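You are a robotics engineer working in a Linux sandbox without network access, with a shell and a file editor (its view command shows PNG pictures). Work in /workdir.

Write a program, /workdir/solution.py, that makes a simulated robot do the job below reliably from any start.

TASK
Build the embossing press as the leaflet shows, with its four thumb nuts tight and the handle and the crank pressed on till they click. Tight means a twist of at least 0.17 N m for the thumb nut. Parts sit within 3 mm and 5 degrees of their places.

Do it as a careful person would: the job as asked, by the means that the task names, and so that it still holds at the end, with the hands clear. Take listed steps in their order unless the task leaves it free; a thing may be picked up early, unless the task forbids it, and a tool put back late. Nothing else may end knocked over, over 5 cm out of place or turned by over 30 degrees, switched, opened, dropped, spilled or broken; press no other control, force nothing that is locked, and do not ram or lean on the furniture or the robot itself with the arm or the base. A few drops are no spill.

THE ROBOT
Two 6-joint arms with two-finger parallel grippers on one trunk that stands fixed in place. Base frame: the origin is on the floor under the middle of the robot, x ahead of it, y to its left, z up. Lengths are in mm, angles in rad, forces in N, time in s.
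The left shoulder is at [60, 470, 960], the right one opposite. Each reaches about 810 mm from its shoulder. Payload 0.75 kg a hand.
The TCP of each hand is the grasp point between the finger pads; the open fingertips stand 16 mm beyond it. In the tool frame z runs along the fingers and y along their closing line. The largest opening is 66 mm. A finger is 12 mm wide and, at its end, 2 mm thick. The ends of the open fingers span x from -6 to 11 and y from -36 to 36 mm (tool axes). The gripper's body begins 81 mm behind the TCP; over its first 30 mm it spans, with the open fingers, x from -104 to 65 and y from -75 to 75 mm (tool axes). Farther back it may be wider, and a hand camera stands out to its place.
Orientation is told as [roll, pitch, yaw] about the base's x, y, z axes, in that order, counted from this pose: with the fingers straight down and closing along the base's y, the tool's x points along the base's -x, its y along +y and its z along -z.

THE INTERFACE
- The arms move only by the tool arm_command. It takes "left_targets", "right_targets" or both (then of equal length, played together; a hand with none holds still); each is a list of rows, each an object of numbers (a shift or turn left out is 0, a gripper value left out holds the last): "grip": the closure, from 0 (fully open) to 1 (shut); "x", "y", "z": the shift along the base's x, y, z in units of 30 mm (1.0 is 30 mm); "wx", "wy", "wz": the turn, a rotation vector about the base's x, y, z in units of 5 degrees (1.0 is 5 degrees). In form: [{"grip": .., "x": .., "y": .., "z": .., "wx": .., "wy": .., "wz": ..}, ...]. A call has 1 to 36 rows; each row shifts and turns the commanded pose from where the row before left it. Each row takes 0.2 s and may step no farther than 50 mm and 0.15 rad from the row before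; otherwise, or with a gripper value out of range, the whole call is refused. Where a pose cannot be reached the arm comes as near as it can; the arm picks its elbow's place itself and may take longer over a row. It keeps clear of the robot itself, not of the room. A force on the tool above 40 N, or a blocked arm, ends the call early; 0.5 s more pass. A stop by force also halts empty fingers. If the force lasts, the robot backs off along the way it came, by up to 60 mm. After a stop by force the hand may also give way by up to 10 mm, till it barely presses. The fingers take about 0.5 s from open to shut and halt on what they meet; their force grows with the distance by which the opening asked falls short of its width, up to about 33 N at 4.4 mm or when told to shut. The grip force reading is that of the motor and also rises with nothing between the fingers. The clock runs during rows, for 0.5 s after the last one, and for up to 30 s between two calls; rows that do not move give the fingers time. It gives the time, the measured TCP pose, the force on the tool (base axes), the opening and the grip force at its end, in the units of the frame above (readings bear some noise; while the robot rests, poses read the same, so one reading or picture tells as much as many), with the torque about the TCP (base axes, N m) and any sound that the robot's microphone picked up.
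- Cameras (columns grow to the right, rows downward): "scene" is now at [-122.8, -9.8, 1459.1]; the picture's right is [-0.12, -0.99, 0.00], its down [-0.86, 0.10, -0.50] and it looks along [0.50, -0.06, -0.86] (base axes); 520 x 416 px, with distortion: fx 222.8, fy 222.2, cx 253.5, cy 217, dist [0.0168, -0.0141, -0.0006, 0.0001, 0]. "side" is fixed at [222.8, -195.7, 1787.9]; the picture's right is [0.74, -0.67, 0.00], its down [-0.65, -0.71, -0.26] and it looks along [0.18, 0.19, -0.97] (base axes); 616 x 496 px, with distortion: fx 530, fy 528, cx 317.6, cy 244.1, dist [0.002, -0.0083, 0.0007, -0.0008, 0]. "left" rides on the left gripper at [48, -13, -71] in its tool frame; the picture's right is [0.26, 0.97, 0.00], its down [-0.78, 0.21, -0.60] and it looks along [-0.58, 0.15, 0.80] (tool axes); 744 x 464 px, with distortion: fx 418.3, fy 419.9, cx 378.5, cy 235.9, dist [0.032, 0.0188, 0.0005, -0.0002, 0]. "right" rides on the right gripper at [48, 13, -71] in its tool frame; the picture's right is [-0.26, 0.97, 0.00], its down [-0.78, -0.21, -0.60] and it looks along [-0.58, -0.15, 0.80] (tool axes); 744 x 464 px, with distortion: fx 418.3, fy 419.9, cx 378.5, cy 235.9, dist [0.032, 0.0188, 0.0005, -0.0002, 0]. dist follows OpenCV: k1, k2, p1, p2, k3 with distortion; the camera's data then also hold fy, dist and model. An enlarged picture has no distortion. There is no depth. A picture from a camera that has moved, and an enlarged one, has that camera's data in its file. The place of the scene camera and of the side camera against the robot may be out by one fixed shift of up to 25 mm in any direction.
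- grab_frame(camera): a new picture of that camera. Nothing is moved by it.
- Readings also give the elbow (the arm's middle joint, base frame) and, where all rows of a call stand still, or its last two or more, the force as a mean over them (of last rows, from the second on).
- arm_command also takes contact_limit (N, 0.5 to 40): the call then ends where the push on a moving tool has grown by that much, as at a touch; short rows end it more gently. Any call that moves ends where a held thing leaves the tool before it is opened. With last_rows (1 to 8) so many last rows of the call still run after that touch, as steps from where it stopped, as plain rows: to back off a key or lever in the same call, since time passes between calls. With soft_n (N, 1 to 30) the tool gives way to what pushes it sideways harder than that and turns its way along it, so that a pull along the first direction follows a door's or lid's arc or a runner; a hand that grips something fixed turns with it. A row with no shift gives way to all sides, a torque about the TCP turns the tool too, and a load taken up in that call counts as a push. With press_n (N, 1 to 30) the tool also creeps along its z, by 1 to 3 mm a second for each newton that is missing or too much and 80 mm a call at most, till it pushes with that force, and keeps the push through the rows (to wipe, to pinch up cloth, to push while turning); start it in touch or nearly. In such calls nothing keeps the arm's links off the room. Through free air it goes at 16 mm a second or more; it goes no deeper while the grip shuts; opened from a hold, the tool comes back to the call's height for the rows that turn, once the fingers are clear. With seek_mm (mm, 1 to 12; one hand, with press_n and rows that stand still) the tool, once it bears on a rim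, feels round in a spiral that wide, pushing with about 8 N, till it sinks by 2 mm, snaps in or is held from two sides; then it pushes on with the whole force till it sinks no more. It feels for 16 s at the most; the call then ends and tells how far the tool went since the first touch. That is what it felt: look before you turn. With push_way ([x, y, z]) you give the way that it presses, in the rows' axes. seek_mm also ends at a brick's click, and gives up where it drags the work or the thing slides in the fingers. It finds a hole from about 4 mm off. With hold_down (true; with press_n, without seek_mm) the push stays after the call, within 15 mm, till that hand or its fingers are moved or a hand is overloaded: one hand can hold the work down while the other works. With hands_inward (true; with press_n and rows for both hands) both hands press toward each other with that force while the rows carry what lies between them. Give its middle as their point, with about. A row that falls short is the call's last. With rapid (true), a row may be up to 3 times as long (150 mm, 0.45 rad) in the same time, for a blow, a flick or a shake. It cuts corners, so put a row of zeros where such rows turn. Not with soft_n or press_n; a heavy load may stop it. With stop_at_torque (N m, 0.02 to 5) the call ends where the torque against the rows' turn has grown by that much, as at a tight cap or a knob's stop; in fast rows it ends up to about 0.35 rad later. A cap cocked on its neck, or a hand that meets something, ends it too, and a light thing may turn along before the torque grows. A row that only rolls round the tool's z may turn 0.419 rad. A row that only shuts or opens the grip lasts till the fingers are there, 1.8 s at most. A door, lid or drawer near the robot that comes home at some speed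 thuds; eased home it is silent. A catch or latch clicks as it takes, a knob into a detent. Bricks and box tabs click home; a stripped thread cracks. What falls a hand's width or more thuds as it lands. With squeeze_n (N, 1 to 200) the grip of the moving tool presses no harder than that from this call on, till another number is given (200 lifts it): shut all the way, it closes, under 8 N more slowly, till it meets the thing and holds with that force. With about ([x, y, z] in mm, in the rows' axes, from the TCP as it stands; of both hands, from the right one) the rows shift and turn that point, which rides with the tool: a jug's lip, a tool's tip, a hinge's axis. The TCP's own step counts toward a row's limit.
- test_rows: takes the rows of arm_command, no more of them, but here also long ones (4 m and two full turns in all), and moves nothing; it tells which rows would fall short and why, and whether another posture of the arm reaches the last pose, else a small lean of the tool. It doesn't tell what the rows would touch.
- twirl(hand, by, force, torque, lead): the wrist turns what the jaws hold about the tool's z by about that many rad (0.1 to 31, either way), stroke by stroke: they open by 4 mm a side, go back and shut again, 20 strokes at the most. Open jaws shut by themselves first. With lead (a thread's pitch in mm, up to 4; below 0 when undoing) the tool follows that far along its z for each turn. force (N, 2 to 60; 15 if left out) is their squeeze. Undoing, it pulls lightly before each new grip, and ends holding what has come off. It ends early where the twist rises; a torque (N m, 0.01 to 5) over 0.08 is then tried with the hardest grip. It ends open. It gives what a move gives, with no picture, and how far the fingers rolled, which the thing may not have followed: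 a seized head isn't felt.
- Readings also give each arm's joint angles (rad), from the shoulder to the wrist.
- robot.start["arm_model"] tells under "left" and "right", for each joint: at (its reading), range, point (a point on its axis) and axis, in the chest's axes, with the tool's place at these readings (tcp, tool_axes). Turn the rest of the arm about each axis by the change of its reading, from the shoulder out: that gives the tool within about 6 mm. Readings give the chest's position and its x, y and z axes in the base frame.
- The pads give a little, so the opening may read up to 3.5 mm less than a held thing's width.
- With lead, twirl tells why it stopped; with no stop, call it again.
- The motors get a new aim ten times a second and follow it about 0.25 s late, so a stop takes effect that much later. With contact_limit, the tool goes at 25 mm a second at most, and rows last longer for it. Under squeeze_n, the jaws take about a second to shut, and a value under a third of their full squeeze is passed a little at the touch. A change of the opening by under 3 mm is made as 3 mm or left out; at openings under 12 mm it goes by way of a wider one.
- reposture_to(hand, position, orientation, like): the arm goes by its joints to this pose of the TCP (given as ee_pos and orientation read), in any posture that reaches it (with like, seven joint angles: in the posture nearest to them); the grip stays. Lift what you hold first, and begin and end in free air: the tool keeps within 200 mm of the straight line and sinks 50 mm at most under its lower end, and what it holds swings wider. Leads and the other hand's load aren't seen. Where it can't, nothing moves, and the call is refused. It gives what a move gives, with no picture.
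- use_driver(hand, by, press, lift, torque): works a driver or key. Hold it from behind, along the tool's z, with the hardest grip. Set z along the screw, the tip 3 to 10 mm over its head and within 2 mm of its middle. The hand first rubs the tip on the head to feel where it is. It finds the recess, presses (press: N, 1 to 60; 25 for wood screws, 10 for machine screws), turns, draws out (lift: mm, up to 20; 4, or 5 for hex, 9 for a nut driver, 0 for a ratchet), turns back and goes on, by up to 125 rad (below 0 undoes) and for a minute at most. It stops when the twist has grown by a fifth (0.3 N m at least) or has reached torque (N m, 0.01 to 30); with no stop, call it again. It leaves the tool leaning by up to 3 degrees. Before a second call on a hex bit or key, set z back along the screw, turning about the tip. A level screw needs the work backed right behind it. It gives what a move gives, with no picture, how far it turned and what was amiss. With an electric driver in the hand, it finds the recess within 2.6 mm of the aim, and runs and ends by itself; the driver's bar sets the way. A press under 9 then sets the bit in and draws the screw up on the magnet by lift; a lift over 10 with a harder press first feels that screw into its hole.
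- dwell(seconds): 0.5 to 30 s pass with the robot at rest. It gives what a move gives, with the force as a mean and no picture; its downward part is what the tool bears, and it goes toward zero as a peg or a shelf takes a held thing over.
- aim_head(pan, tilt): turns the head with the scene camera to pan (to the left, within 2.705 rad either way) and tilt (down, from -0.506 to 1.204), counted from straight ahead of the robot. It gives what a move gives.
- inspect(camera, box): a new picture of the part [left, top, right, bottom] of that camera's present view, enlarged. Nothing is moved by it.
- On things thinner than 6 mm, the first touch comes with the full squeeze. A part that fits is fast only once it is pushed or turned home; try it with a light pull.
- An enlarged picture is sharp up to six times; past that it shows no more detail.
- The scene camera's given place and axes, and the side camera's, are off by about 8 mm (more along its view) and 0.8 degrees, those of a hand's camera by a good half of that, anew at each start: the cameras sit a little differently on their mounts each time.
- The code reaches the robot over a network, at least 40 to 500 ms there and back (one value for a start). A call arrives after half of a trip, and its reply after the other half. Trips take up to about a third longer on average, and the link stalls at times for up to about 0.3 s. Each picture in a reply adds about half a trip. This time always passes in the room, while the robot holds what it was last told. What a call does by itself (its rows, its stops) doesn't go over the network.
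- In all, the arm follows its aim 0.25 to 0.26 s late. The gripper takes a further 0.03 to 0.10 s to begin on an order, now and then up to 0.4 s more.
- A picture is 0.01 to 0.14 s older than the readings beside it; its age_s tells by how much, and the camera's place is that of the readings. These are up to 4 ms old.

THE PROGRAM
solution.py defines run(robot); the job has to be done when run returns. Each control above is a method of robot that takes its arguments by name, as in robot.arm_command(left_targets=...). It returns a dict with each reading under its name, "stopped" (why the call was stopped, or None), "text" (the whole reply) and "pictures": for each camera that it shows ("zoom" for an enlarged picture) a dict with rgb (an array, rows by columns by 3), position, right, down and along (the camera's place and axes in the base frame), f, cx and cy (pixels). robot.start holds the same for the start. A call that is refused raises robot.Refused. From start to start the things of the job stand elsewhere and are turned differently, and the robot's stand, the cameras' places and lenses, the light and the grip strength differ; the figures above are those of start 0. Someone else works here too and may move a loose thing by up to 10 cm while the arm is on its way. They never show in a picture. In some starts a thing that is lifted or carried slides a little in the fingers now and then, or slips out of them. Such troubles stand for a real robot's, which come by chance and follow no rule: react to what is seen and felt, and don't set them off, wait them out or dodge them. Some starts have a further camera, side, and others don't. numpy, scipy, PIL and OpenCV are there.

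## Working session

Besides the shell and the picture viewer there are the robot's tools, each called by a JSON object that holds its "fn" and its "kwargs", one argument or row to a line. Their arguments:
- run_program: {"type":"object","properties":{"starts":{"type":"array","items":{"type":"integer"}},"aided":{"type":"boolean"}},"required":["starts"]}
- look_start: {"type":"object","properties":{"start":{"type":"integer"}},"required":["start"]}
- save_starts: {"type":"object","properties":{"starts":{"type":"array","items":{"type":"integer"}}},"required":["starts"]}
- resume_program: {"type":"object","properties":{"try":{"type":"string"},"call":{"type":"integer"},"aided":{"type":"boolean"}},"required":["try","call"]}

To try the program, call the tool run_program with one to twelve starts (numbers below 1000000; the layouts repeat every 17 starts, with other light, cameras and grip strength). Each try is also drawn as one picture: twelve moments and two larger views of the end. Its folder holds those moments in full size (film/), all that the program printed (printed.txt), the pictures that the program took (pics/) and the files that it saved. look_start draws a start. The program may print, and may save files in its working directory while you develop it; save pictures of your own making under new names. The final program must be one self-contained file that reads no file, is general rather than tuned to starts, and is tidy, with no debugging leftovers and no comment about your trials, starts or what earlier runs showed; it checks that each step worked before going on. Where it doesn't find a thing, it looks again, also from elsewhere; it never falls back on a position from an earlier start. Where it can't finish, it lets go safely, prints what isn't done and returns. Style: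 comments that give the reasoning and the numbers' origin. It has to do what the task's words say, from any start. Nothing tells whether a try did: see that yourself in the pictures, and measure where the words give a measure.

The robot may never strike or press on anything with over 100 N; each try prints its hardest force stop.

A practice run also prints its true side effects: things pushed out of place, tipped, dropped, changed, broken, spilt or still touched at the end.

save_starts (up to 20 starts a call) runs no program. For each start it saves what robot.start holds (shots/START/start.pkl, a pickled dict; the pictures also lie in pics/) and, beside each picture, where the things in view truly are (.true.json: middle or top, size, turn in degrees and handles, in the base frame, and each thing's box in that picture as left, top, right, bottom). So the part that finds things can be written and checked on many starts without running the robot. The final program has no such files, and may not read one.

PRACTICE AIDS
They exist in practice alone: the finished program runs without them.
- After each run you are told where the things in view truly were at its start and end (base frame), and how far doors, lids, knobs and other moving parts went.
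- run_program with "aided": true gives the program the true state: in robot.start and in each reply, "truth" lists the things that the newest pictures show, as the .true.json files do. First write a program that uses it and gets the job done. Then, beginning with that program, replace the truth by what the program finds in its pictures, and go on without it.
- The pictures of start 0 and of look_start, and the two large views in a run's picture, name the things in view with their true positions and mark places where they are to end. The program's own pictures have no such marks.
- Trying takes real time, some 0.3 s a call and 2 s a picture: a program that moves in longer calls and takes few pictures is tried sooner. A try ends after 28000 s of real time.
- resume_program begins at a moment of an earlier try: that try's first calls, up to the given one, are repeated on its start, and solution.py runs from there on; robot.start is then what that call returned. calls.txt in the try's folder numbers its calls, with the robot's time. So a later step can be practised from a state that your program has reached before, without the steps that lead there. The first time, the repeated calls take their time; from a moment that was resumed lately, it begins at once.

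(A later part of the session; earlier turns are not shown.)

```bash
cd /workdir; cat src/b_shapes.py src/j_hands.py
```

```text
# ----------------------------------------------------------------------------------------------
# The kit. Sizes (mm) were measured on the parts in enlarged pictures. Every part's own axes are
# those it has in the press: x along the rollers toward the crank, z up, the origin under its
# middle (rollers and crank: on the axis).
# ----------------------------------------------------------------------------------------------

SIDES = (-1, 1)
PAIRS = list(itertools.product(SIDES, SIDES))
ORIGIN = np.zeros(3)
STUD_X, STUD_Y, STUD_TOP = 66.0, 26.0, 110.0
PLATE_TOP, PIN_TOP = 16.0, 26.3
FEED_X, FEED_Y, GUARD_X, GUARD_Y = 36.0, 39.0, -88.2, 28.0
FRAME_HEIGHT, SILL, BLOCK_HEIGHT, AXLE = 73.0, 6.0, 28.0, 22.3
TRAY_FLOOR = 6.0


def guide_lips(height, colour):
    return [box((a * 8.7, a * 11.6), (b * 12.5, b * 17), (0, height), colour, pitch=1.5) for a, b in PAIRS]


def roller(colour, radius, end):
    return [rod(X, ORIGIN, (-54, 54), radius, colour), rod(X, ORIGIN, (-80, -54), 5, "steel"),
            rod(X, ORIGIN, (54, end), 5, "steel"), rod(X, ORIGIN, (-88, -80), 15, "white")]


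def tray(*holders):
    return joined(box((-155, 155), (-130, 130), (0, TRAY_FLOOR), "wood", pitch=5),
                  *[box((a * 151, a * 155), (-130, 130), (TRAY_FLOOR, 10), "wood", pitch=4) for a in SIDES],
                  *[box((-151, 151), (b * 126, b * 130), (TRAY_FLOOR, 10), "wood", pitch=4) for b in SIDES], *holders)


SHAPES = {
    "base": joined(
        box((-102, 84), (-62, 62), (2, PLATE_TOP), "teal", 2.0, pitch=3), box((-80, 60), (-40, 40), (0, 2), "teal", pitch=80),
        *[rod(Z, (a * STUD_X, b * STUD_Y, 0), (PLATE_TOP, STUD_TOP), 2.5, "steel", (0, 0.8), pitch=3)
          for a, b in PAIRS],
        *[rod(Z, (a * FEED_X, b * FEED_Y, 0), (PLATE_TOP, PIN_TOP), 2.3, "steel", (0, 0.8)) for a, b in PAIRS],
        *[rod(Z, (GUARD_X, b * GUARD_Y, 0), (PLATE_TOP, PIN_TOP), 2.3, "steel", (0, 0.8)) for b in SIDES]),
    "frame": joined(
        *[box((-8, 8), (b * 13.2, b * 36), (0, FRAME_HEIGHT), "teal", 0.05, [(0, b * STUD_Y, 3.3)]) for b in SIDES],
        box((-8, 8), (-13.2, 13.2), (0, SILL), "teal", 0.05)),
    "block": joined(
        box((-11.6, 11.6), (-5.6, 5.6), (0, 17.3), "bronze", pitch=1.5),
        *[box((-11.6, 11.6), (b * 5.6, b * 12.5), (0, BLOCK_HEIGHT), "bronze", pitch=1.5) for b in SIDES],
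        *guide_lips(BLOCK_HEIGHT, "bronze")),
    "pad": joined(box((-11.6, 11.6), (-12.5, 12.5), (0, 10), "black", pitch=1.5), *guide_lips(10, "black")),
    "steel roller": joined(*roller("steel", 13.5, 83), rod(X, ORIGIN, (83, 99), 4, "steel", (0, 1))),
    "brass roller": joined(*roller("brass", 13.2, 80)),
    "guard": joined(
        box((-8.5, -5.5), (-20.5, 20.5), (0, 76), "red", 0.6),
        box((-5.5, 8.5), (-20.5, 20.5), (74, 76), "red", 0.6),
        *[box((-5.5, 8.5), (b * 18.5, b * 20.5), (0, 74), "red", 0.6) for b in SIDES],
        *[rod(Z, (-0.5, b * GUARD_Y, 0), (0, 14), 7, "red", bore=3.3) for b in SIDES]),
    "feed plate": joined(
        box((-50, 50), (-22, 22), (31, 41), "white", 1.0),
        *[rod(Z, (a * FEED_X, 0, 0), (0, 31), 7, "white", bore=3.3) for a in SIDES]),
    "bridge": joined(
        box((-52, 52), (-22, 22), (0, 8), "teal", holes=[(a * 30, 0, 3.4) for a in SIDES]),
        *[box((a * 52, a * 78), (-36, 36), (0, 8), "teal", holes=[(a * STUD_X, b * STUD_Y, 3.5) for b in SIDES])
          for a in SIDES]),
    "nut": joined(rod(Z, ORIGIN, (4, 14), 12.2, "yellow", bore=3.3, pitch=1.5), rod(Z, ORIGIN, (0, 4), 6, "yellow")),
    "handle": joined(
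        box((-38.2, 38.2), (-7, 7), (21.3, 31), "black", 2.5),
        *[box((a * 22.2, a * 37.8), (-7, 7), (0, 23.3), "black", 1.2) for a in SIDES],
        *[rod(Z, (a * 30, 0, 0), (-6.5, 0), 2.8, "black", (0.3, 0)) for a in SIDES]),
    "crank": joined(
        rod(X, ORIGIN, (0, 14.2), 8, "black", bore=4.3),
        box((14.2, 20.2), (-7.8, 7.8), (-41, 8), "black", 2),
        rod(X, (0, 0, -33), (20.2, 44.2), 7.8, "red", (0, 2.3))),
    "tray": tray(),
    "small parts' tray": tray(*[box((x - 6, x + 6), (b * 3.5 - 93, b * 8.5 - 93), (TRAY_FLOOR, 13), "wood")
                                for x in (68, 128) for b in SIDES]),
    "leaflet": placed([box((0, 3), (-210, 210), (0, 310), "white", pitch=8)], turn(Y * 32 * DEG)),
    "table": [box((0, 700), (-400, 400), (-25, 0), "steel", pitch=8)],     # its origin is on the near edge
}
KIT = {"frame": 2, "guard": 1, "bridge": 1, "feed plate": 2, "brass roller": 1, "steel roller": 1, "crank": 1,
       "block": 4, "nut": 4, "handle": 1, "pad": 2}       # tall and plain ones first, as they hide the others

# Which of a part's directions can be up when it lies by itself; the first are those in which it is laid out.
RESTS = {"frame": [Z, X, Y, -Z], "block": [Z, -Z, X, Y], "pad": [Z, X, Y], "nut": [Z, -Z, X],
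         "crank": [Y, -Y, (0.92, 0, 0.4)], "guard": [Z, X, -X, (0, 0.98, 0.2), (0, -0.98, 0.2)],
         "feed plate": [Z, -Z, (0, 0.9, 0.42), (0.975, 0, 0.22)], "handle": [Y, Z, -Z]}
# The turns after which a part is as before.
HALF_TURNS = [np.eye(4), turn(Z * np.pi)]
LIKE = {"tray": HALF_TURNS, "frame": HALF_TURNS, "block": HALF_TURNS, "pad": HALF_TURNS, "feed plate": HALF_TURNS,
        "bridge": HALF_TURNS, "handle": HALF_TURNS, "nut": [turn(Z * k * np.pi / 6) for k in range(12)]}


def corners_of(solids):
    return np.concatenate([s.corners for s in solids])


def middle_of(solids):
    corners = corners_of(solids)
    return (corners.min(0) + corners.max(0)) / 2


def resting(kind, up, place, yaw):
    """The pose of a part that lies with that direction up, its middle over the place."""
    axis = np.cross(up, Z)
    R = rot(Z * yaw) @ rot((unit(axis) if axis.any() else X) * np.arccos(unit(up)[2]))
    corners = corners_of(SHAPES[kind]) @ R.T
    low, high = corners.min(0), corners.max(0)
    return pose(place - np.r_[(low + high)[:2] / 2, low[2]], R)


TIP = 16.0      # the fingertips stand this far beyond the TCP


def finger(side):
    """A shut finger in the tool's axes, as the hand camera shows it: a wedge, its knuckle and its foot."""
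    wedge = [(-1.3, 0.1, TIP), (8.6, 0.1, TIP), (-1.3, 2.05, TIP), (8.6, 2.05, TIP),
             (-26.7, 7.1, -56.7), (23.5, 7.1, -56.4), (-26.7, 18.3, -56.7), (23.5, 32.4, -56.4)]
    knuckle = [(16.3 + 11.3 * np.cos(a), y, -50.5 + 11.3 * np.sin(a))
               for a in np.linspace(-0.9, 1.3, 6) for y in (6.7, 26.5)] + [(3, 6.7, -66), (3, 26.5, -66)]
    foot = box((-30, 28), (side * 7, side * 35), (-81, -58), "black")
    return [hull(np.array(corners) * (1, side, 1), "black") for corners in (wedge, knuckle)] + [foot]


FINGERS = {side: finger(side) for side in SIDES}


@functools.cache
def fingers(opening):
    return [s for side in SIDES for s in placed(FINGERS[side], pose(Y * side * opening / 2))]


# The rest of a hand: the fingers' rail, the housings on both sides, and the wrist.
PALM = [box((-40, 40), (-75, 75), (-125, -81), "black"),
        box((-104, -30), (-26, 26), (-150, -70), "black"), box((25, 68), (-35, 35), (-115, -64), "black"),
        box((-45, 45), (-45, 45), (-235, -125), "black")]


# ----------------------------------------------------------------------------------------------
# Ways to hold each part, and plans that bring it from where it lies to where it belongs. Where no
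# grasp suits both ends, the part is set down on the way and taken anew, by either arm.
# ----------------------------------------------------------------------------------------------

PAD = np.array([3.65, 0, 12])       # the middle of where the fingertips touch, in the tool's axes
STEEPEST = 70 * DEG                 # at more lean the hand's body comes too near the table
ALL_ROUND, FROM_ABOVE = np.arange(-180, 180, 7.5), np.arange(-60, 61, 7.5)
# What a part may do in the fingers: creep, slide a little, or swing round.
SLIPS = spread(0.2, 0.2, 0.3, 0.3), spread(2, 3, 3, 3), spread(4, 6, 10, 6)


class Grasp:
    """The tool's pose in a part's axes: its pads at a point, closing along y when yaw is 0,
    leaning about the closing line, and tipped across it (degrees)."""

    def __init__(self, point, width, yaw=0.0, lean=0.0, tip=0.0, cost=0.0, pad=PAD):
        axes = rot(Z * yaw * DEG) @ DOWN @ rot(X * tip * DEG) @ rot(Y * lean * DEG)
        self.T, self.width, self.cost = pose(point, axes) @ pose(-pad), width, cost


def pinches(axis, width, points, cost=0.0, tips=(0, -5, 5, -10, 10), leans=ALL_ROUND):
    """Grasps on two flat faces across an axis. The fingers' faces slant by 5.6 degrees, so a small tip is harmless."""
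    return [Grasp(point, width, 90 * (axis is X) + half, lean, (90 + half) * (axis is Z) + tip, cost + (tip / 6) ** 2)
            for point in points for half in (0, 180) for tip in tips for lean in leans]


def round_pinches(width, points, depth, tips, leans=FROM_ABOVE, cost=0.0):
    """Grasps on a rod along x, with the pads that far past its axis."""
    return [Grasp(point, width, half, lean, tip, cost, PAD - Z * depth)
            for point in points for half in (0, 180) for tip in tips for lean in leans]


def roller_grasps(width):
    return (round_pinches(width, [ORIGIN], 4, range(-30, 31, 10))
            + round_pinches(width, [ORIGIN], 1, range(-50, 51, 5), FROM_ABOVE[4:-4], 1))


def plate_grasps(side):
    """An upright finger would meet the brass roller, so the hand is tipped away from it, just so
    far that it shuts along the diagonal of the plate's section: that gives the plate no twist."""
    return [Grasp((0, 0, 36), 44.7, half, lean, 13 * side, pad=PAD - 2 * Z) for half in (0, 180) for lean in FROM_ABOVE[3:-3]]


GRASPS = {
    "frame": pinches(X, 16, [(0, b * STUD_Y, 55) for b in SIDES]) + pinches(Y, 22.8, [(0, b * 24.6, 60) for b in SIDES], 1),
    "block": pinches(X, 23.2, [(0, 0, 14)]) + pinches(X, 23.2, [(0, 0, 16.5)], 0.5) + pinches(Y, 34, [(0, 0, 14)], 6, [0]),
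    "pad": pinches(X, 23.2, [(0, 0, 9)], leans=FROM_ABOVE) + pinches(X, 23.2, [(0, 0, 6)], 1)
           + pinches(Y, 34, [(a * 9, 0, 6) for a in SIDES], 6, [0]),
    "steel roller": roller_grasps(27),
    "brass roller": roller_grasps(26.4),
    "guard": pinches(Y, 41, [(0, 0, 62), (0, 0, 68)]) + pinches(X, 17, [(0, b * 18, 70) for b in SIDES], 3, [0]),
    "feed plate": plate_grasps(1) + plate_grasps(-1) + pinches(Y, 44, [(0, 0, 35)], leans=FROM_ABOVE)
                  + pinches(Y, 44, [(x, 0, 36) for x in (0, -20, 20)], 2, [0])
                  + pinches(Y, 14, [(a * FEED_X, 0, 14) for a in SIDES], 4)
                  + pinches(Z, 10, [(a * 18, b * 14, 36) for a, b in PAIRS], 2),
    "bridge": pinches(Y, 44, [(0, 0, 3)], leans=FROM_ABOVE) + pinches(Y, 44, [(0, 0, 5)], 0.3, leans=FROM_ABOVE),
    "nut": [Grasp((0, 0, 6.5 + abs(lean) / 20), 23.6, yaw, lean) for yaw in range(0, 360, 15) for lean in FROM_ABOVE]
           + [Grasp((0, 0, 9), 23.6, yaw, lean, cost=2) for yaw in range(0, 360, 30) for lean in ALL_ROUND],
    "handle": pinches(Y, 14, [(0, 0, 26)], leans=FROM_ABOVE)
              + pinches(Z, 9.7, [(x, 2 * b, 26) for x in (0, -8, 8, -15, 15) for b in SIDES], tips=(0, -7, 7))
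              + pinches(Z, 37.5, [(a * 30, b, 12.25) for a, b in PAIRS], 4, [0])
              + pinches(X, 15.6, [(a * 30, b, z) for a, b in PAIRS for z in (4, 6, 8)], tips=[0]),
    "crank": pinches(Y, 16, [(11, 0, 0)], leans=ALL_ROUND[12:-11])
             + round_pinches(15.6, [(36, 0, -33)], -1, range(-180, 180, 10)),
}
# Which side may be up when a part is set down, if not just its top.
STANDS = {"frame": [Z, X, -X, Y, -Y], "block": [Z, Y, -Y, X, -Z], "pad": [Z, Y, X], "guard": [Z, X, -X],
          "handle": [Y, -Y], **{kind: RESTS[kind] for kind in ("nut", "crank", "feed plate")}}
FINGER_CORNERS, PALM_CORNERS = corners_of(fingers(0)), corners_of(PALM)


@functools.cache
def grasps_for(kind):
    """Those grasps in which the hand meets the part with its pads alone."""
    part = cloud(SHAPES[kind], 2)
    return [grasp for grasp in GRASPS[kind] if gap(fingers(grasp.width + 4) + PALM, grasp.T, part) > 0]


class Halt:
    """A pose at which a part is taken or let go, and the shift by which it leaves or comes."""

    def __init__(self, T, away=30 * Z, spare=9.0, toll=0.0, floor=TABLE, swing=0):
        self.T, self.poses, self.floor, self.swing = T, np.array([T, shifted(T, away)]), floor, swing
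        self.spare, self.toll = spare + 0.5 * abs(swing), toll     # how far the fingers must be able to open, and a cost
        self.known_for = self.over_floor = self.costs = None       # what the grasps cost here, once worked out

    def askew(self, grips):
        """The fingers may come askew by the swing (degrees), and turn the part by shutting."""
        R = rot(self.T[2, :3] * self.swing * DEG)
        pads, turned = grips[..., :3, :3] @ PAD + grips[..., :3, 3], pose(axes=R) @ grips
        turned[..., :3, 3] += pads - pads @ R.T
        return turned

    def tool(self, grasp):
        return self.T @ self.askew(grasp.T)

    def floor_room(self, grips, widths):
        up = self.T[2] @ grips
        tips = (up[:, :3] @ FINGER_CORNERS.T).min(1) - np.abs(up[:, 1]) * (widths + self.spare) / 2
        return up[:, 3] - self.floor + np.minimum(tips, (up[:, :3] @ PALM_CORNERS.T).min(1) - 8)


def cramp(room):
    """The cost of having only so much room; the soft arm puts up with a little overlap."""
    return np.where(room > -2.5, 2 * np.maximum(1.5 - room, 0), np.inf)


def cheapest(costs, tolls, goals, legs):
    """The cheapest way from halt 0 to one of the halts 1 to goals, given what each hold costs at
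    each halt: its cost, and for each leg the first halt, the hold and the last halt."""
    spent = np.array([0] + [np.inf] * (len(costs) - 1), costs.dtype)
    ways, best = [[]] * len(costs), (np.inf, [])
    for _ in range(legs):
        reached = np.r_[0, np.flatnonzero(spent + tolls.min() < best[0])]
        taken = spent[reached, None] + costs[reached]
        brought = taken.min(0) + costs
        holds, spent = brought.argmin(1), brought.min(1) + tolls
        sources = reached[taken[:, holds].argmin(0)]
        ways = [ways[source] + [(source, hold, halt)] for halt, (source, hold) in enumerate(zip(sources, holds))]
        best = min(best, *zip(spent[1:1 + goals], ways[1:]), key=lambda way: way[0])
        spent[:1 + goals] = np.inf
    return best


def hand_room(obstacles, T, opening):
    """The hand's clearance; its body is less well placed than its fingertips and wants 6 mm more."""
    return min(obstacles.clearance(fingers(opening), T), obstacles.clearance(PALM, T) - 6)


class Floor:
    """How far each place on the table is from its edges and from the given things, in cells of 2 mm."""

    def __init__(self, survey, things):
        cells = WORKPLACE[0] + 2 * np.mgrid[:310, :620, :1].T[0]
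        behind = cells[..., 0] > max(tray_.corners[:, 0].max() for tray_ in survey.trays)      # not the job's room
        free = (survey.on_table(cells) & ~behind).astype(np.uint8).copy()
        for thing in (thing for thing in things if not thing.lost):
            cv2.fillConvexPoly(free, cv2.convexHull(((thing.corners - WORKPLACE[0])[:, :2] / 2).astype(np.int32)), 0)
        self.distance = 2 * (cv2.distanceTransform(free, cv2.DIST_L2, 5) - cv2.distanceTransform(1 - free, cv2.DIST_L2, 5))

    def room(self, x, y):
        return self.distance[np.clip((y - WORKPLACE[0, 1]) / 2, 0, 619).astype(int),
                             np.clip((x - WORKPLACE[0, 0]) / 2, 0, 309).astype(int)]


class Hands(Mover):
    def __init__(self, robot):
        super().__init__(robot)
        self.setbacks = 0
        self.homes = {}     # where each part was first taken from, as it can always go back there

    def liking(self, grasps):
        """The grasps' own costs, shuffled a little after a setback so that another is tried."""
        return np.array([grasp.cost for grasp in grasps]) + self.chance.random(len(grasps)) * min(self.setbacks, 3)

    def holding_costs(self, poses, grips, extra):
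        """For each arm and each of the grips (tool poses), what it costs to hold a thing at all these poses."""
        leans = lean_of(poses[0] @ grips)
        usable = (leans < STEEPEST) & np.isfinite(extra)
        tools = poses[:, None] @ grips[usable]
        tools = np.r_[tools, backed(tools[:1], 55)]
        costs = np.full((2, len(grips)), np.inf)
        for row, arm in zip(costs, self.arms):
            q, room = arm.postures(tools)
            jumps = np.where(np.abs(q - q[0]).max((0, 2), initial=0) < 2.5, 0, np.inf)    # round the end of a joint's range
            row[usable] = strain(q, room).max(0) + jumps + 2 * leans[usable] + 2 * leans[usable] ** 2
        return costs + extra

    def spots(self, part, *shun):
        """A few free and level places to set the part down at, in all turns that fit there. The far
        part of the left tray and all of the right one bear holders, so they aren't used."""
        floor = Floor(self, [p for p in (*self.parts, *shun) if p not in (part, self.table, self.trays[0])])
        places = np.mgrid[280:660:15, -300:560:15, :1].reshape(3, -1).T
        stands = [resting(part.kind, up, ORIGIN, yaw * DEG) for up in STANDS.get(part.kind, [Z]) for yaw in range(0, 360, 20)]
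        outline = np.r_[corners_of(part.solids)[::2], cloud(part.solids, 8)[:, :3]]
        feet = [apply(T, outline) for T in stands]
        rooms = np.array([floor.room(places[:, :1] + foot[:, 0], places[:, 1:2] + foot[:, 1]).min(1) for foot in feet]).T
        far = np.max([norm((places - arm.chain.shoulder)[:, :2]) for arm in self.arms], axis=0)
        chosen, halts = {}, []
        for index in np.argsort(0.15 * far - np.minimum(rooms, 45).mean(1)):
            place = places[index]
            if len(chosen) == 10 or any(norm(place - other) < 60 for other in chosen.values()):
                continue
            for k in np.flatnonzero(rooms[index] > 15):
                level, plain = self.ground(place + 1.1 * feet[k])
                if plain and (level == TABLE or apply(inv(self.trays[0].T), place + feet[k])[:, 0].max() < 50):
                    chosen[index], toll = place, 0.06 * max(45 - rooms[index, k], 0)
                    halts.append(Halt(shifted(stands[k], place + Z * level), toll=toll, floor=level))
        return halts

    def plan(self, part, goals, spots=(), swing=0):
        """The cost of the best way to one of the goals, and its first leg: arm, grasp and where it ends.
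        Clearances are slow to work out, so only those of the way that looks best are, till it stays best."""
        grasps, halts = list(grasps_for(part.kind)), [Halt(part.T, swing=swing), *goals, *spots]
        checked = {(0, len(grasps))}
        if part.holder in self.arms:
            grasps.append(Grasp(ORIGIN, part.holder.opening + 1))
            grasps[-1].T = inv(part.local)
        grips, widths = np.array([grasp.T for grasp in grasps]), np.array([grasp.width for grasp in grasps])
        own = self.liking(grasps)
        for halt in halts:
            if halt.known_for != (len(grips), grips[-1].tobytes()):
                halt.known_for, halt.over_floor = (len(grips), grips[-1].tobytes()), cramp(halt.floor_room(grips, widths))
                halt.costs = self.holding_costs(halt.poses, halt.askew(grips), halt.over_floor)
        costs = np.array([halt.costs + own / 2 for halt in halts], np.float32)
        costs[0, :, widths + halts[0].spare > WIDEST] = np.inf
        if part.kind == "crank":        # held by its knob, it hides the shaft from the hand's camera
            costs[1:1 + len(goals), :, (grips @ np.r_[PAD, 1])[:, 2] < -20] += 15
        if part.holder in self.arms:
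            costs[0] = np.inf
            costs[0, self.arms.index(part.holder), -1] = 0
        obstacles, tolls = [self.obstacles(), self.obstacles(part)], np.array([8 + halt.toll for halt in halts], np.float32)
        while len(checked) < 2500:
            total, legs = cheapest(costs.reshape(len(halts), -1), tolls, len(goals), 4 if spots else 1)
            fresh = {(halt, hold % len(grasps)) for first, hold, last in legs for halt in (first, last)} - checked
            if not legs:
                break
            if not fresh:
                side, index = divmod(legs[0][1], len(grasps))
                return total, self.arms[side], grasps[index], halts[legs[0][2]]
            if len(checked) > 20:       # in a tight place, the next best grasps there are checked in one go
                fresh |= {(halt, index) for halt, _ in fresh for index in np.argsort(costs[halt].min(0))[:12]} - checked
            for halt, index in fresh:
                grasp = grasps[index]
                room = hand_room(obstacles[min(halt, 1)], halts[halt].tool(grasp), grasp.width + halts[halt].spare)
                costs[halt, :, index] += max(cramp(room) - min(halts[halt].over_floor[index], 8) - 2 * (halt > len(goals)), 0)
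            checked |= fresh
        return np.inf, None, None, None

    def fetch(self, parts, goals):
        """Get the handiest of these parts into a grasp that suits one of the goals: gives the arm and that goal."""
        for _ in range(6):
            (cost, *leg), part = min(((self.plan(part, goals), part) for part in parts), key=lambda p: p[0][0])
            swing, spots = 0, self.spots(part) + self.homes.get(part, []) if cost > 20 else ()      # two easy legs cost 20
            for angle in (0, -15, 15, -30, 30, -45, 45):
                if cost > (45 if angle else 20):
                    other, *first = self.plan(part, goals, spots, angle)
                    if other + abs(angle) / 3 < cost:
                        cost, leg, swing = other + abs(angle) / 3, first, angle
            if cost == np.inf:
                if part.holder in self.arms:
                    self.set_aside(part.holder)
                else:
                    self.shove(part)
                break
            arm, grasp, halt = leg
            if arm.held is not part:
                self.take(arm, part, grasp, swing)
            if halt in goals:
                return arm, halt
            self.put_down(arm, halt.T)
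            parts = [part]
        raise Trouble(f"there is no way to take the {parts[0].kind}")

    def shove(self, part):
        """Push a part that no grasp suits along with the shut fingertips: toward an arm, and into the open."""
        arm = min(self.arms, key=lambda a: norm(a.chain.shoulder - part.middle))
        outward = unit((part.middle - arm.chain.shoulder) * (1, 1, 0))
        everything, others, dots = self.obstacles(), self.obstacles(part), cloud(part.body)
        leans = np.array([flat_pose(0, 0, 0, np.arctan2(outward[1], outward[0])) @ turn(-Y * lean * DEG) @ pose(axes=DOWN)
                          @ pose(-PAD) for lean in range(-20, 61, 5)])
        level, pushes = max(part.middle[2], part.corners[:, 2].min() + 8), []
        for angle, offset in itertools.product(np.arange(0, 360, 20) * DEG, range(-30, 31, 15)):
            way, across = rot(Z * angle).T[:2]
            met = np.abs((dots[:, :3] - part.middle) @ across - offset) < dots[:, 3] + 4
            if met.sum() > 4:
                behind = ((part.middle - dots[met, :3]) @ way + dots[met, 3]).max() + 14
                start = np.r_[part.middle[:2], level] + offset * across - behind * way
                tools = np.array([pose(start), pose(start + 55 * way)])[:, None] @ leans
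                costs = strain(*arm.postures(tools)).max(0) + 2 * lean_of(leans)
                room = others.clearance(part.solids, shifted(part.T, 30 * way + 2 * Z))
                pushes.append((costs.min() + 4 * way @ outward - room + 3 * self.chance.random(), *tools[:, costs.argmin()]))
        for cost, start, end in sorted(pushes, key=lambda push: push[0]):
            if cost < np.inf and hand_room(everything, start, 0) > 1 and all(
                    hand_room(others, T, 0) > 1 for T in np.linspace(start, end, 5)):
                self.travel(arm, backed(start, 55), WIDEST)
                was = part.middle
                self.glance(arm.camera, part, NUDGED, SHOVED)
                start, end = (shifted(T, part.middle - was) for T in (start, end))
                arm.grip(0)
                arm.slide(start, pitch=4)
                part.lost = True
                arm.slide(end, pitch=4)
                return arm.slide(backed(end, 55), opening=WIDEST / 3)

    def standoff(self, arm, T):
        """A pose behind T at which the fingers can open wide, so that the camera sees what is between them."""
        obstacles = self.obstacles()
        poses = [backed(T, distance) for distance in (55, 75, 100, 40)]
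        return max(poses, key=lambda P: min(hand_room(obstacles, P, WIDEST), 8)
                   + 100 * (arm.reaches(P) and arm.line(arm.postures(P)[0], T) is not None))

    def close_on(self, arm, part, grasp, swing=0):
        """Look at the part from nearby, go in round it, and shut the fingers."""
        planned = Halt(part.T, swing=swing).tool(grasp)
        self.travel(arm, self.standoff(arm, planned), WIDEST)
        vouched, self.vouched = self.vouched, None      # a shiny part may show poorly from close by
        part.misses += part is not self.base
        if not self.glance(arm.camera, part, NUDGED, spread(5, 3, 6, 8)) and part is not vouched:
            self.lose(part)
        halt, obstacles = Halt(part.T, swing=swing), self.obstacles()
        goal = halt.tool(grasp)
        spare = max(halt.spare + np.array([5, 2, -1]), key=lambda s: min(hand_room(obstacles, goal, grasp.width + s), 2))
        if hand_room(obstacles, goal, grasp.width + spare) < -3 or norm(goal[:3, 3] - planned[:3, 3]) > 25:
            raise Trouble(f"the {part.kind} lies otherwise than it seemed")
        arm.slide(backed(goal, max(norm(arm.T[:3, 3] - goal[:3, 3]) - 15, 25)), pitch=5, opening=grasp.width + spare)
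        arm.slide(backed(goal, 2), pitch=5)
        arm.settle(goal, 0.9)
        arm.grip(0, FULL_SQUEEZE)
        if abs(arm.opening + 1 - grasp.width) > 3.5:        # the pads give by about 1 mm
            self.belief.unsettle(part, SHOVED)
            part.lost = part.misses > 1
            raise Trouble(f"the fingers missed the {part.kind}")
        part.misses = 0

    def take(self, arm, part, grasp, swing):
        self.close_on(arm, part, grasp, swing)
        self.homes.setdefault(part, [Halt(part.T @ like, toll=2) for like in LIKE.get(part.kind, [np.eye(4)])])
        T = Halt(part.T, swing=swing).tool(grasp) @ inv(grasp.T)
        self.belief.put(part, T, spread(1.2 + abs(swing) / 10, 1, 2, 2), arm)
        arm.held, arm.width = part, arm.opening
        self.lift(arm)
        self.glance(arm.camera, part, *SLIPS)

    def lift(self, arm, way=Z):
        """Draw the held part straight out till it is free to go to all sides."""
        part, obstacles = arm.held, self.obstacles(arm.held)
        around = [shifted(part.T, (a * 12, b * 12, 0)) for a, b in PAIRS]
        rise = next((h for h in range(25, 125, 10)
                     if all(obstacles.clearance(part.solids, shifted(T, way * h)) > 6 for T in around)), 125)
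        arm.slide(within_reach(arm, shifted(arm.T, way * rise)), pitch=4, free=False)

    def let_go(self, arm):
        """Take the strain off, open a little, and draw the fingers back before they open wide."""
        arm.held = None
        arm.relax()
        arm.grip(arm.opening + 7)
        goal = within_reach(arm, self.standoff(arm, arm.T))
        arm.slide(within_reach(arm, backed(arm.T, 20)), pitch=4, free=False)
        arm.slide(goal)
        arm.grip(WIDEST)

    def put_down(self, arm, T):
        part = arm.held
        self.travel(arm, within_reach(arm, shifted(T, Z * 25) @ inv(part.local)))
        self.glance(arm.camera, part, *SLIPS)
        arm.settle(shifted(T, Z * 8) @ inv(part.local), 2)
        arm.slide(shifted(T, -Z * 1.5) @ inv(part.local), pitch=2.5, free=False)
        self.belief.put(part, T, spread(2, 0.5, 0.5, 3))
        self.let_go(arm)
        if not self.glance(arm.camera, part, NUDGED, spread(6, 1, 3, 12)):
            self.lose(part)

    def set_aside(self, arm):
        """Lay down a part whose place in the fingers isn't known: lower it at a free spot till it bears."""
        part = arm.held
        reach = norm(part.corners - apply(arm.T, PAD)).max()
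        lowest = np.array([flat_pose(*apply(spot.T, middle_of(part.solids))[:2], spot.floor + TIP + 2,
                                     yaw_of(spot.T @ inv(part.local) @ pose(axes=DOWN))) @ pose(axes=DOWN)
                           for spot in self.spots(part) + self.homes[part]])
        costs = sum(strain(*arm.postures(pose(Z * height) @ lowest)) for height in (0, reach))
        goal = lowest[np.argmin(costs + 1e-3 * np.arange(len(costs)))]
        self.travel(arm, shifted(goal, Z * reach))
        for height in np.arange(0, reach, 6)[::-1]:
            arm.slide(shifted(goal, Z * height), pitch=3, free=False)
            if arm.T[2, 3] > goal[2, 3] + height + 5:
                break
        self.belief.put(part, part.T, SHOVED)
        part.lost = True
        self.let_go(arm)
```

```bash
cd /workdir; cat src/k_base.py src/m_job.py
```

```text
# ----------------------------------------------------------------------------------------------
# Setting the base where both arms reach all of it. It is too heavy to lift, so it is drawn along
# by a stud and follows like a trailer. Places on the table are complex numbers here.
# ----------------------------------------------------------------------------------------------

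STUDS = [complex(a * STUD_X, b * STUD_Y) for a, b in PAIRS]
FOOT = np.array([complex(x, y) for x in np.linspace(-102, 84, 11) for y in np.linspace(-62, 62, 8)
                 if x in (-102, 84) or abs(y) == 62])
HANDIEST = 345 + 10j        # midway between the arms, and as near to them as the robot's deck allows the hands


def trail(stud, angle, run):
    """Where the base goes (places and headings, in its own axes) on an arc of that turn and length.
    Friction acts at about 60 mm from the plate's middle, so the point that can't go sideways lies
    60 ** 2 / r behind the middle when the stud is r ahead of it."""
    middle, shares = FOOT.mean(), np.linspace(0, 1, 7)
    ahead = (stud - middle) / abs(stud - middle)
    axle = middle - ahead * 60 ** 2 / abs(stud - middle)
    headings = np.exp(1j * angle * shares)
    chords = run * shares * np.sinc(angle * shares / (2 * np.pi)) * np.sqrt(headings)
    return axle + ahead * chords - axle * headings, headings


def on_top(place, heading):
    return flat_pose(place.real, place.imag, TABLE, np.angle(heading))


DRAGS = list(itertools.product(STUDS, np.arange(-80, 81, 10) * DEG, range(-120, 121, 20)))
TRAILS = np.array([trail(*drag) for drag in DRAGS])


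def stud_grasps(stud):
    grasps = [Grasp((stud.real, stud.imag, z), 6, yaw, lean, cost=z / 15)
              for z in (36, 56) for yaw in range(0, 360, 20) for lean in range(-45, 46, 15)]
    hand, base = fingers(20) + PALM, cloud(SHAPES["base"], 2)
    return [grasp for grasp in grasps if gap(hand, grasp.T, base) > 4]


class Bench(Hands):
    def stand_for_press(self, floor):
        """The handiest free place. The crank's end points at the right shoulder: the arms are stiff
        only along their reach, and so each can also lean as its parts let it."""
        places = (np.arange(330, 620, 5)[:, None] + 1j * np.arange(-200, 100, 5)).ravel()
        headings = complex(*self.arms[1].chain.shoulder[:2]) - places
        headings /= np.abs(headings)
        feet = places[:, None] + headings[:, None] * FOOT
        best = np.argmin(np.abs(places - HANDIEST) + 10 * np.maximum(18 - floor.room(feet.real, feet.imag).min(1), 0))
        return places[best], headings[best]

    def hold_for(self, index, grasps):
        """The best arm and grasp for a drag, with their cost."""
        poses = np.array([self.base.T @ shifted(on_top(*state), -Z * TABLE) for state in TRAILS[index].T[::2]])
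        grips = np.array([grasp.T for grasp in grasps])
        stud = apply(grips[0], PAD)
        pull = unit(apply(inv(poses[0]) @ poses[1], stud) - stud)       # best across the fingers, or the stud rolls out
        costs = self.holding_costs(poses, grips, [grasp.cost for grasp in grasps]) + 6 * (1 - np.abs(grips[:, :3, 1] @ pull))
        side, best = np.unravel_index(costs.argmin(), costs.shape)
        return costs.min(), self.arms[side], grasps[best], poses

    def next_drag(self, floor, goal, facing):
        """The first of up to four drags that bring the base to the goal, by a beam search; None if it is there."""
        def left(places, headings):
            return np.abs(places - goal) / 10 + np.abs(np.angle(headings / facing)) / (6 * DEG)

        def room(places, headings):
            feet = places[..., None] + headings[..., None] * FOOT
            return floor.room(feet.real, feet.imag).min(-1)

        places, headings = np.array([[complex(*self.base.T[:2, 3])], [np.exp(1j * yaw_of(self.base.T))]])
        best = (left(places, headings)[0] + 0.3 * max(10 - room(places, headings)[0], 0), None)
        studs = np.array([drag[0] for drag in DRAGS])
        efforts = 2 + np.abs(np.diff(TRAILS[:, 0] + TRAILS[:, 1] * studs[:, None])).sum(1) / 150
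        grasps, obstacles = {stud: stud_grasps(stud) for stud in STUDS}, self.obstacles(self.base)
        spent, firsts, holds = np.zeros(1), None, {}
        for _ in range(4):
            ends = places[:, None] + headings[:, None] * TRAILS[:, 0, -1], headings[:, None] * TRAILS[:, 1, -1]
            source, drag = np.divmod(np.argsort(spent[:, None] + efforts + left(*ends), axis=None)[:6000], len(DRAGS))
            places, headings = (places[source, None] + headings[source, None] * TRAILS[drag, 0],
                                headings[source, None] * TRAILS[drag, 1])
            # The base strays from its arc by up to 15 mm, so less room than that costs ever more.
            spent = spent[source] + efforts[drag] + (np.maximum(16 - room(places, headings)[:, 1:], 0) ** 2).mean(1) / 8
            places, headings = places[:, -1], headings[:, -1]
            keep = np.argsort(spent + left(places, headings))[:150]
            if firsts is None:
                for k in keep:
                    cost, arm, grasp, poses = self.hold_for(drag[k], grasps[studs[drag[k]]])
                    holds[drag[k]] = (arm, grasp, TRAILS[drag[k]])
                    spent[k] += 0.3 * cost - 1 if min(hand_room(obstacles, T @ grasp.T, 20) for T in poses) > 8 else np.inf
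            firsts = (drag if firsts is None else firsts[source])[keep]
            places, headings, spent = places[keep], headings[keep], spent[keep]
            totals = spent + left(places, headings)
            if totals.min() < best[0]:
                best = (totals.min(), holds[firsts[totals.argmin()]])
        return best[1]

    def drag(self, arm, grasp, states):
        self.close_on(arm, self.base, grasp)
        tools = [self.base.T @ shifted(on_top(*state), -Z * TABLE) @ grasp.T for state in states.T]
        try:
            for start, goal in zip(tools, tools[1:]):       # the bare base slides at about 5 N
                path = arm.line(arm.postures(start, arm.q)[0], goal, pitch=7, room=-0.1)
                if path:
                    arm.play(path, free=False, push=5 * unit(goal[:3, 3] - start[:3, 3]))
        finally:
            T = arm.T @ inv(grasp.T)
            self.belief.put(self.base, flat_pose(*T[:2, 3], TABLE, yaw_of(T)), spread(6, 0.05, 0.05, 5))
        self.let_go(arm)
        self.look_down(arm, apply(self.base.T, Z * 30), 290)
        self.check_base(arm, NUDGED, spread(15, 0.01, 0.01, 12))

    def clear_bench(self):
        """Move the parts that lie on the table where the base has to pass or to stand."""
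        place = self.stand_for_press(Floor(self, self.trays))[0]
        way = [Thing("base", on_top(at, np.exp(1j * yaw))) for yaw in np.arange(0, 360, 30) * DEG
               for at in np.linspace(complex(*self.base.T[:2, 3]), place, 3)]
        swept = [s for thing in way for s in thing.body[:1]]
        for part in sorted(self.parts, key=lambda part: part.holder is None):
            if part.kind in KIT and (part.holder or (self.ground(part.corners)[0] < TABLE + TRAY_FLOOR
                                                     and gap(swept, np.eye(4), cloud(part.body)) < 10)):
                self.find_lost(part.kind)
                spots = self.spots(part, *way) or (part.holder and self.homes[part])
                if spots:       # else the base has to go round it
                    arm, halt = self.fetch([part], spots)
                    self.put_down(arm, halt.T)

    def set_base(self):
        self.find_lost("base")
        for _ in range(10):
            floor = Floor(self, [part for part in self.parts if part not in (self.base, self.table)])
            hold = self.next_drag(floor, *self.stand_for_press(floor))
            if hold is None:
                break
            self.drag(*hold)


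# ----------------------------------------------------------------------------------------------
# The job.
# ----------------------------------------------------------------------------------------------

BRIDGE_TOP, THREAD_START, LEAD = 97.0, 102.7, 1.0      # a nut slides down to the thread, then takes 5.7 turns
NUT_DOWN = BRIDGE_TOP - THREAD_START
TIGHT = 0.27            # N m over the twist of a running nut: the task's 0.17, and the reading's error twice
RUNNING_SQUEEZE = 15    # N; the fingers slip round a nut at about 0.2 N m with it
NUT_STEP = 7.5 * DEG
WRIST_ON_AXIS = -1.0    # degrees of lean that put the wrist over the pads, so that only the last joint turns


def pokes(opening, yaws):
    """Tool poses with the fingertips on a face whose normal is z; leaning, their lower corner is at its origin."""
    return [Grasp(ORIGIN, opening, yaw, lean, cost=abs(lean) / 4, pad=np.array([PAD[0] - np.clip(lean / 2, -5, 5), 0, TIP]))
            for yaw in yaws for lean in range(-50, 51, 5)]


class Job(Fitter):
    def stroke(self, seat):
        """The arm that can turn a nut furthest at one go, and its tool's poses for that in the seat's axes."""
        turns = np.array([turn(-Z * NUT_STEP * k) for k in range(96)])
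        obstacles, strokes = self.obstacles(seat.part), []
        for arm, lean in itertools.product(self.arms, (WRIST_ON_AXIS, -8, 8, -16, 16, -24, 24, -32, 32, -40, 40)):
            tools = turns @ Grasp((0, 0, 8 + abs(lean) / 25), 0, 0, lean).T
            q, room = arm.postures(np.array([seat.at(-6), seat.at(30)])[:, None] @ tools)
            good = (room.min(0) > 0.15) & (np.abs(np.diff(q[0], axis=0, prepend=q[0, :1])).max(1) < 0.5)
            for k in np.flatnonzero(good):
                good[k] = hand_room(obstacles, seat.at(-5) @ tools[k], 33) > 0.5
            for run in np.split(np.arange(96), np.flatnonzero(~good)):
                if len(run) > 8:
                    strokes.append((len(run) - abs(lean) / 2 + 4 * self.setbacks * self.chance.random(), arm, tools[run[1:]]))
        if not strokes:
            raise Trouble("no arm can turn the nut")
        return max(strokes, key=lambda stroke: stroke[0])[1:]

    def screw_down(self, seat):
        """Run the nut down with a light grip till it stops, then turn it on in small steps with the
        full grip till the wrist's torque shows that it is tight."""
        if self.setbacks:
            self.mount(seat)
        nut, (arm, tools) = seat.part, self.stroke(seat)
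        self.travel(arm, within_reach(arm, self.standoff(arm, seat.at(seat.height) @ tools[0])), WIDEST)
        self.stand_by(arm, seat, seat.at(0) @ tools[::4])
        self.sits(arm, seat, SLIPS[0])
        running, snug = [0, 0], seat.height < NUT_DOWN + 0.5
        for _ in range(6 + int(400 / len(tools))):
            start = seat.at(max(seat.height, NUT_DOWN))
            arm.slide(start @ tools[0], pitch=5, opening=35)
            arm.settle(start @ tools[0], 0.8)
            arm.grip(0, FULL_SQUEEZE if snug else RUNNING_SQUEEZE)
            if not 20 < arm.opening < 26:
                raise Trouble("the fingers missed the nut")
            angles = np.arange(1, 20) * 2 * DEG if snug else np.arange(2, len(tools), 2) * NUT_STEP
            stroke = start @ np.array([flat_pose(0, 0, -LEAD * a / (2 * np.pi), -a) for a in (0, *angles)]) @ tools[0]
            path = arm.postures(stroke[1:], arm.q)[0]
            width, proving, tight = arm.opening, snug, False
            is_near = seat.height - LEAD * angles[-1] / (2 * np.pi) < NUT_DOWN + 0.6
            for piece in np.array_split(np.arange(len(path)), len(path) if proving else is_near * len(path) // 3 + 1):
                arm.play(path[piece], free=False, rapid=True)
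                running += [arm.twist][:len(running) < 10]
                twist = arm.twist - np.clip(np.median(running), -0.05, 0.1)
                tight, snug = proving and twist > TIGHT, twist > 0.1 or arm.opening > width + 0.6
                if tight or (snug and not proving) or arm.opening < 20:
                    break
            arm.relax()
            arm.grip(35)
            height = max(seat.height - LEAD * angles[piece[-1]] / (2 * np.pi), NUT_DOWN)
            nut.local = shifted(nut.local, Z * (height - seat.height))
            snug |= height == NUT_DOWN and not proving
            if tight:
                self.let_go(arm)
                self.sits(arm, seat, SLIPS[0], spread(0.2, 3, 1, 1))
                if seat.height < NUT_DOWN + 1.5:
                    return
                raise Trouble("the nut binds before it is down")
            # The open fingers swing back above the nut, where they can catch neither on it nor on the bridge.
            back = pose(16 * Z) @ stroke[piece[-1] + 1::-1]
            arm.play(arm.postures(np.r_[back[:1], back[:1], back[:-1:1 + 5 * proving], back[-1:]], arm.q)[0], rapid=True)
            if not self.glance(arm.other.camera, self.base, NUDGED, SHOVED):
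                self.lose(self.base)
        raise Trouble("the nut doesn't get tight")

    def poke_for(self, arms, face, grasps, shun=()):
        """The best arm and pose to press on a face with, clear of the given balls."""
        obstacles, off = self.obstacles(), face @ pose(4 * Z)
        costs = self.holding_costs(np.array([face, face @ pose(25 * Z)]), np.array([g.T for g in grasps]), self.liking(grasps))
        for side, index in zip(*np.unravel_index(np.argsort(costs, axis=None), costs.shape)):
            arm, grasp = self.arms[side], grasps[index]
            if (arm in arms and costs[side, index] < np.inf and hand_room(obstacles, off @ grasp.T, grasp.width) > 2.5
                    and all(apart(balls(arm, arm.postures(face @ grasp.T)[0]), other) > 20 for other in shun)):
                return arm, grasp
        raise Trouble("no hand can press there")

    def press(self, arm, part, face, grasp, forces):
        """Set the fingertips on a face of the part, and press ever harder till it clicks."""
        self.travel(arm, self.standoff(arm, part.T @ face @ grasp.T), WIDEST)
        views = [arm.camera.look()]
        self.see(views, self.base, NUDGED, SHOVED)
        self.see(views, part, SLIPS[0])
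        arm.grip(grasp.width, FULL_SQUEEZE)
        clicks, face = arm.clicks, part.T @ face
        arm.slide(face @ pose(12 * Z) @ grasp.T, pitch=6)
        arm.settle(face @ pose(5 * Z) @ grasp.T, 1)
        arm.slide(face @ pose(-Z) @ grasp.T, pitch=2, free=False)
        q = arm.postures(face @ pose(-2 * Z) @ grasp.T, arm.q)[0]
        for force in forces:
            if arm.clicks == clicks and norm(arm.force) < 35:       # at 40 N the robot backs off
                arm.play([q], free=False, push=-force * face[:3, 2])

    def ease_off(self, arm):
        arm.relax()
        arm.slide(within_reach(arm, self.standoff(arm, arm.T)), pitch=6, free=False)
        arm.grip(WIDEST)

    def snap_on(self, seat, face, grasps, clicks, bridge):
        """Mount the handle or the crank and press it home. A level push would shift the press, so
        the other hand holds that down meanwhile."""
        def clicked():
            return sum(arm.clicks for arm in self.arms) > clicks

        self.mount(seat)
        if clicked():
            return
        arm, grasp = self.poke_for(self.arms, seat.part.T @ face, grasps)
        other = arm.other
        if seat.way is X:
            top, shun = pose((-15, 0, 8)), [balls(arm, arm.postures(seat.part.T @ face @ grasp.T)[0])]
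            self.press(other, bridge, top, self.poke_for([other], bridge.T @ top, pokes(0, range(0, 360, 15)), shun)[1], (8, 15, 22))
            other.busy = True
        self.press(arm, seat.part, face, grasp, range(3, 37, 3))        # the task gives 5 to 25 N
        self.ease_off(arm)
        if other.busy:
            other.busy = False
            self.ease_off(other)
        self.belief.unsettle(self.base, NUDGED)
        self.belief.unsettle(seat.part, SLIPS[1] / 4)
        if not clicked():
            raise Trouble(f"the {seat.kind} doesn't click")

    def steps(self):
        """The leaflet's steps in their order; each is named before it is done."""
        def mounted(*seats):
            for seat in seats:
                self.persist(self.mount, seat)
            return [seat.part for seat in seats]

        def in_frames(kind, z, short):
            """They hug the outer side, since a roller doesn't fit between two that stand inward.
            Over a roller they are let go short, where the inner finger would meet it."""
            return mounted(*[Seat(kind, [frame], Z * z, FRAME_HEIGHT - z, short, hug=1.8 * side * X)
                             for side, frame in zip(SIDES, frames)])

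        def on_base(kind, places, z, top, **options):
            return [Seat(kind, [self.base], (x, y, z), top - z, **options) for x, y in places]

        yield "the base"
        self.survey()
        for step in (self.calibrate, self.clear_bench, self.set_base):
            self.persist(step)
        yield "the side frames"
        frames = mounted(*on_base("frame", [(a * STUD_X, 0) for a in SIDES], PLATE_TOP, STUD_TOP))
        for roller_, z, short in (("steel roller", SILL, 0), ("brass roller", SILL + BLOCK_HEIGHT, 2.5)):
            yield f"the {roller_} with its blocks"
            mounted(Seat(roller_, in_frames("block", z, short), (-0.5, 0, AXLE), 19, facing=Y))  # its body comes first
        yield "the pads"
        in_frames("pad", SILL + 2 * BLOCK_HEIGHT, short=4)
        yield "the guard and the feed plates"
        mounted(*on_base("guard", [(GUARD_X + 0.5, 0)], PLATE_TOP, PIN_TOP))
        mounted(*on_base("feed plate", [(0, b * FEED_Y) for b in SIDES], PLATE_TOP, PIN_TOP, short=2))
        yield "the bridge"
        bridge, = mounted(*on_base("bridge", [(0, 0)], PLATE_TOP + FRAME_HEIGHT, STUD_TOP))
        yield "the thumb nuts"
        for seat in on_base("nut", [(a * STUD_X, a * b * STUD_Y) for b, a in PAIRS], THREAD_START, STUD_TOP):    # crosswise
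            mounted(seat)
            self.persist(self.screw_down, seat)
        yield "the crank"
        self.persist(self.snap_on, Seat("crank", self.of_kind("steel roller"), X * 85, 14, slack=7, way=X, facing=Z),
                     pose(X * 20.2, rot(Y * np.pi / 2)), pokes(0, range(0, 360, 15)), sum(a.clicks for a in self.arms), bridge)
        yield "the handle"
        self.persist(self.snap_on, Seat("handle", [bridge], Z * 8, 6.5, slack=4),
                     pose(Z * 31), pokes(36, (90, 270)), sum(a.clicks for a in self.arms), bridge)

    def finish(self):
        """Set down what a hand still holds, and take both hands away."""
        self.recover()
        for arm in self.arms:
            with suppress(Trouble):
                if arm.held:
                    obstacles, grip = self.obstacles(arm.held), inv(arm.held.local)
                    spots = self.spots(arm.held) + self.homes[arm.held]
                    self.put_down(arm, max(spots, key=lambda s: arm.reaches(s.poses @ grip) * 50
                                           + hand_room(obstacles, s.T @ grip, arm.opening + 8)).T)
            with suppress(Trouble):
                self.park(arm)


def run(robot):
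    job, doing = Job(robot), None
    try:
        for doing in job.steps():
            print("next:", doing)
        print("The press is built.")
    except Trouble as trouble:
        print(f"Not done: {doing} and all that follows in the leaflet, because {trouble}.")
    finally:
        job.finish()
```

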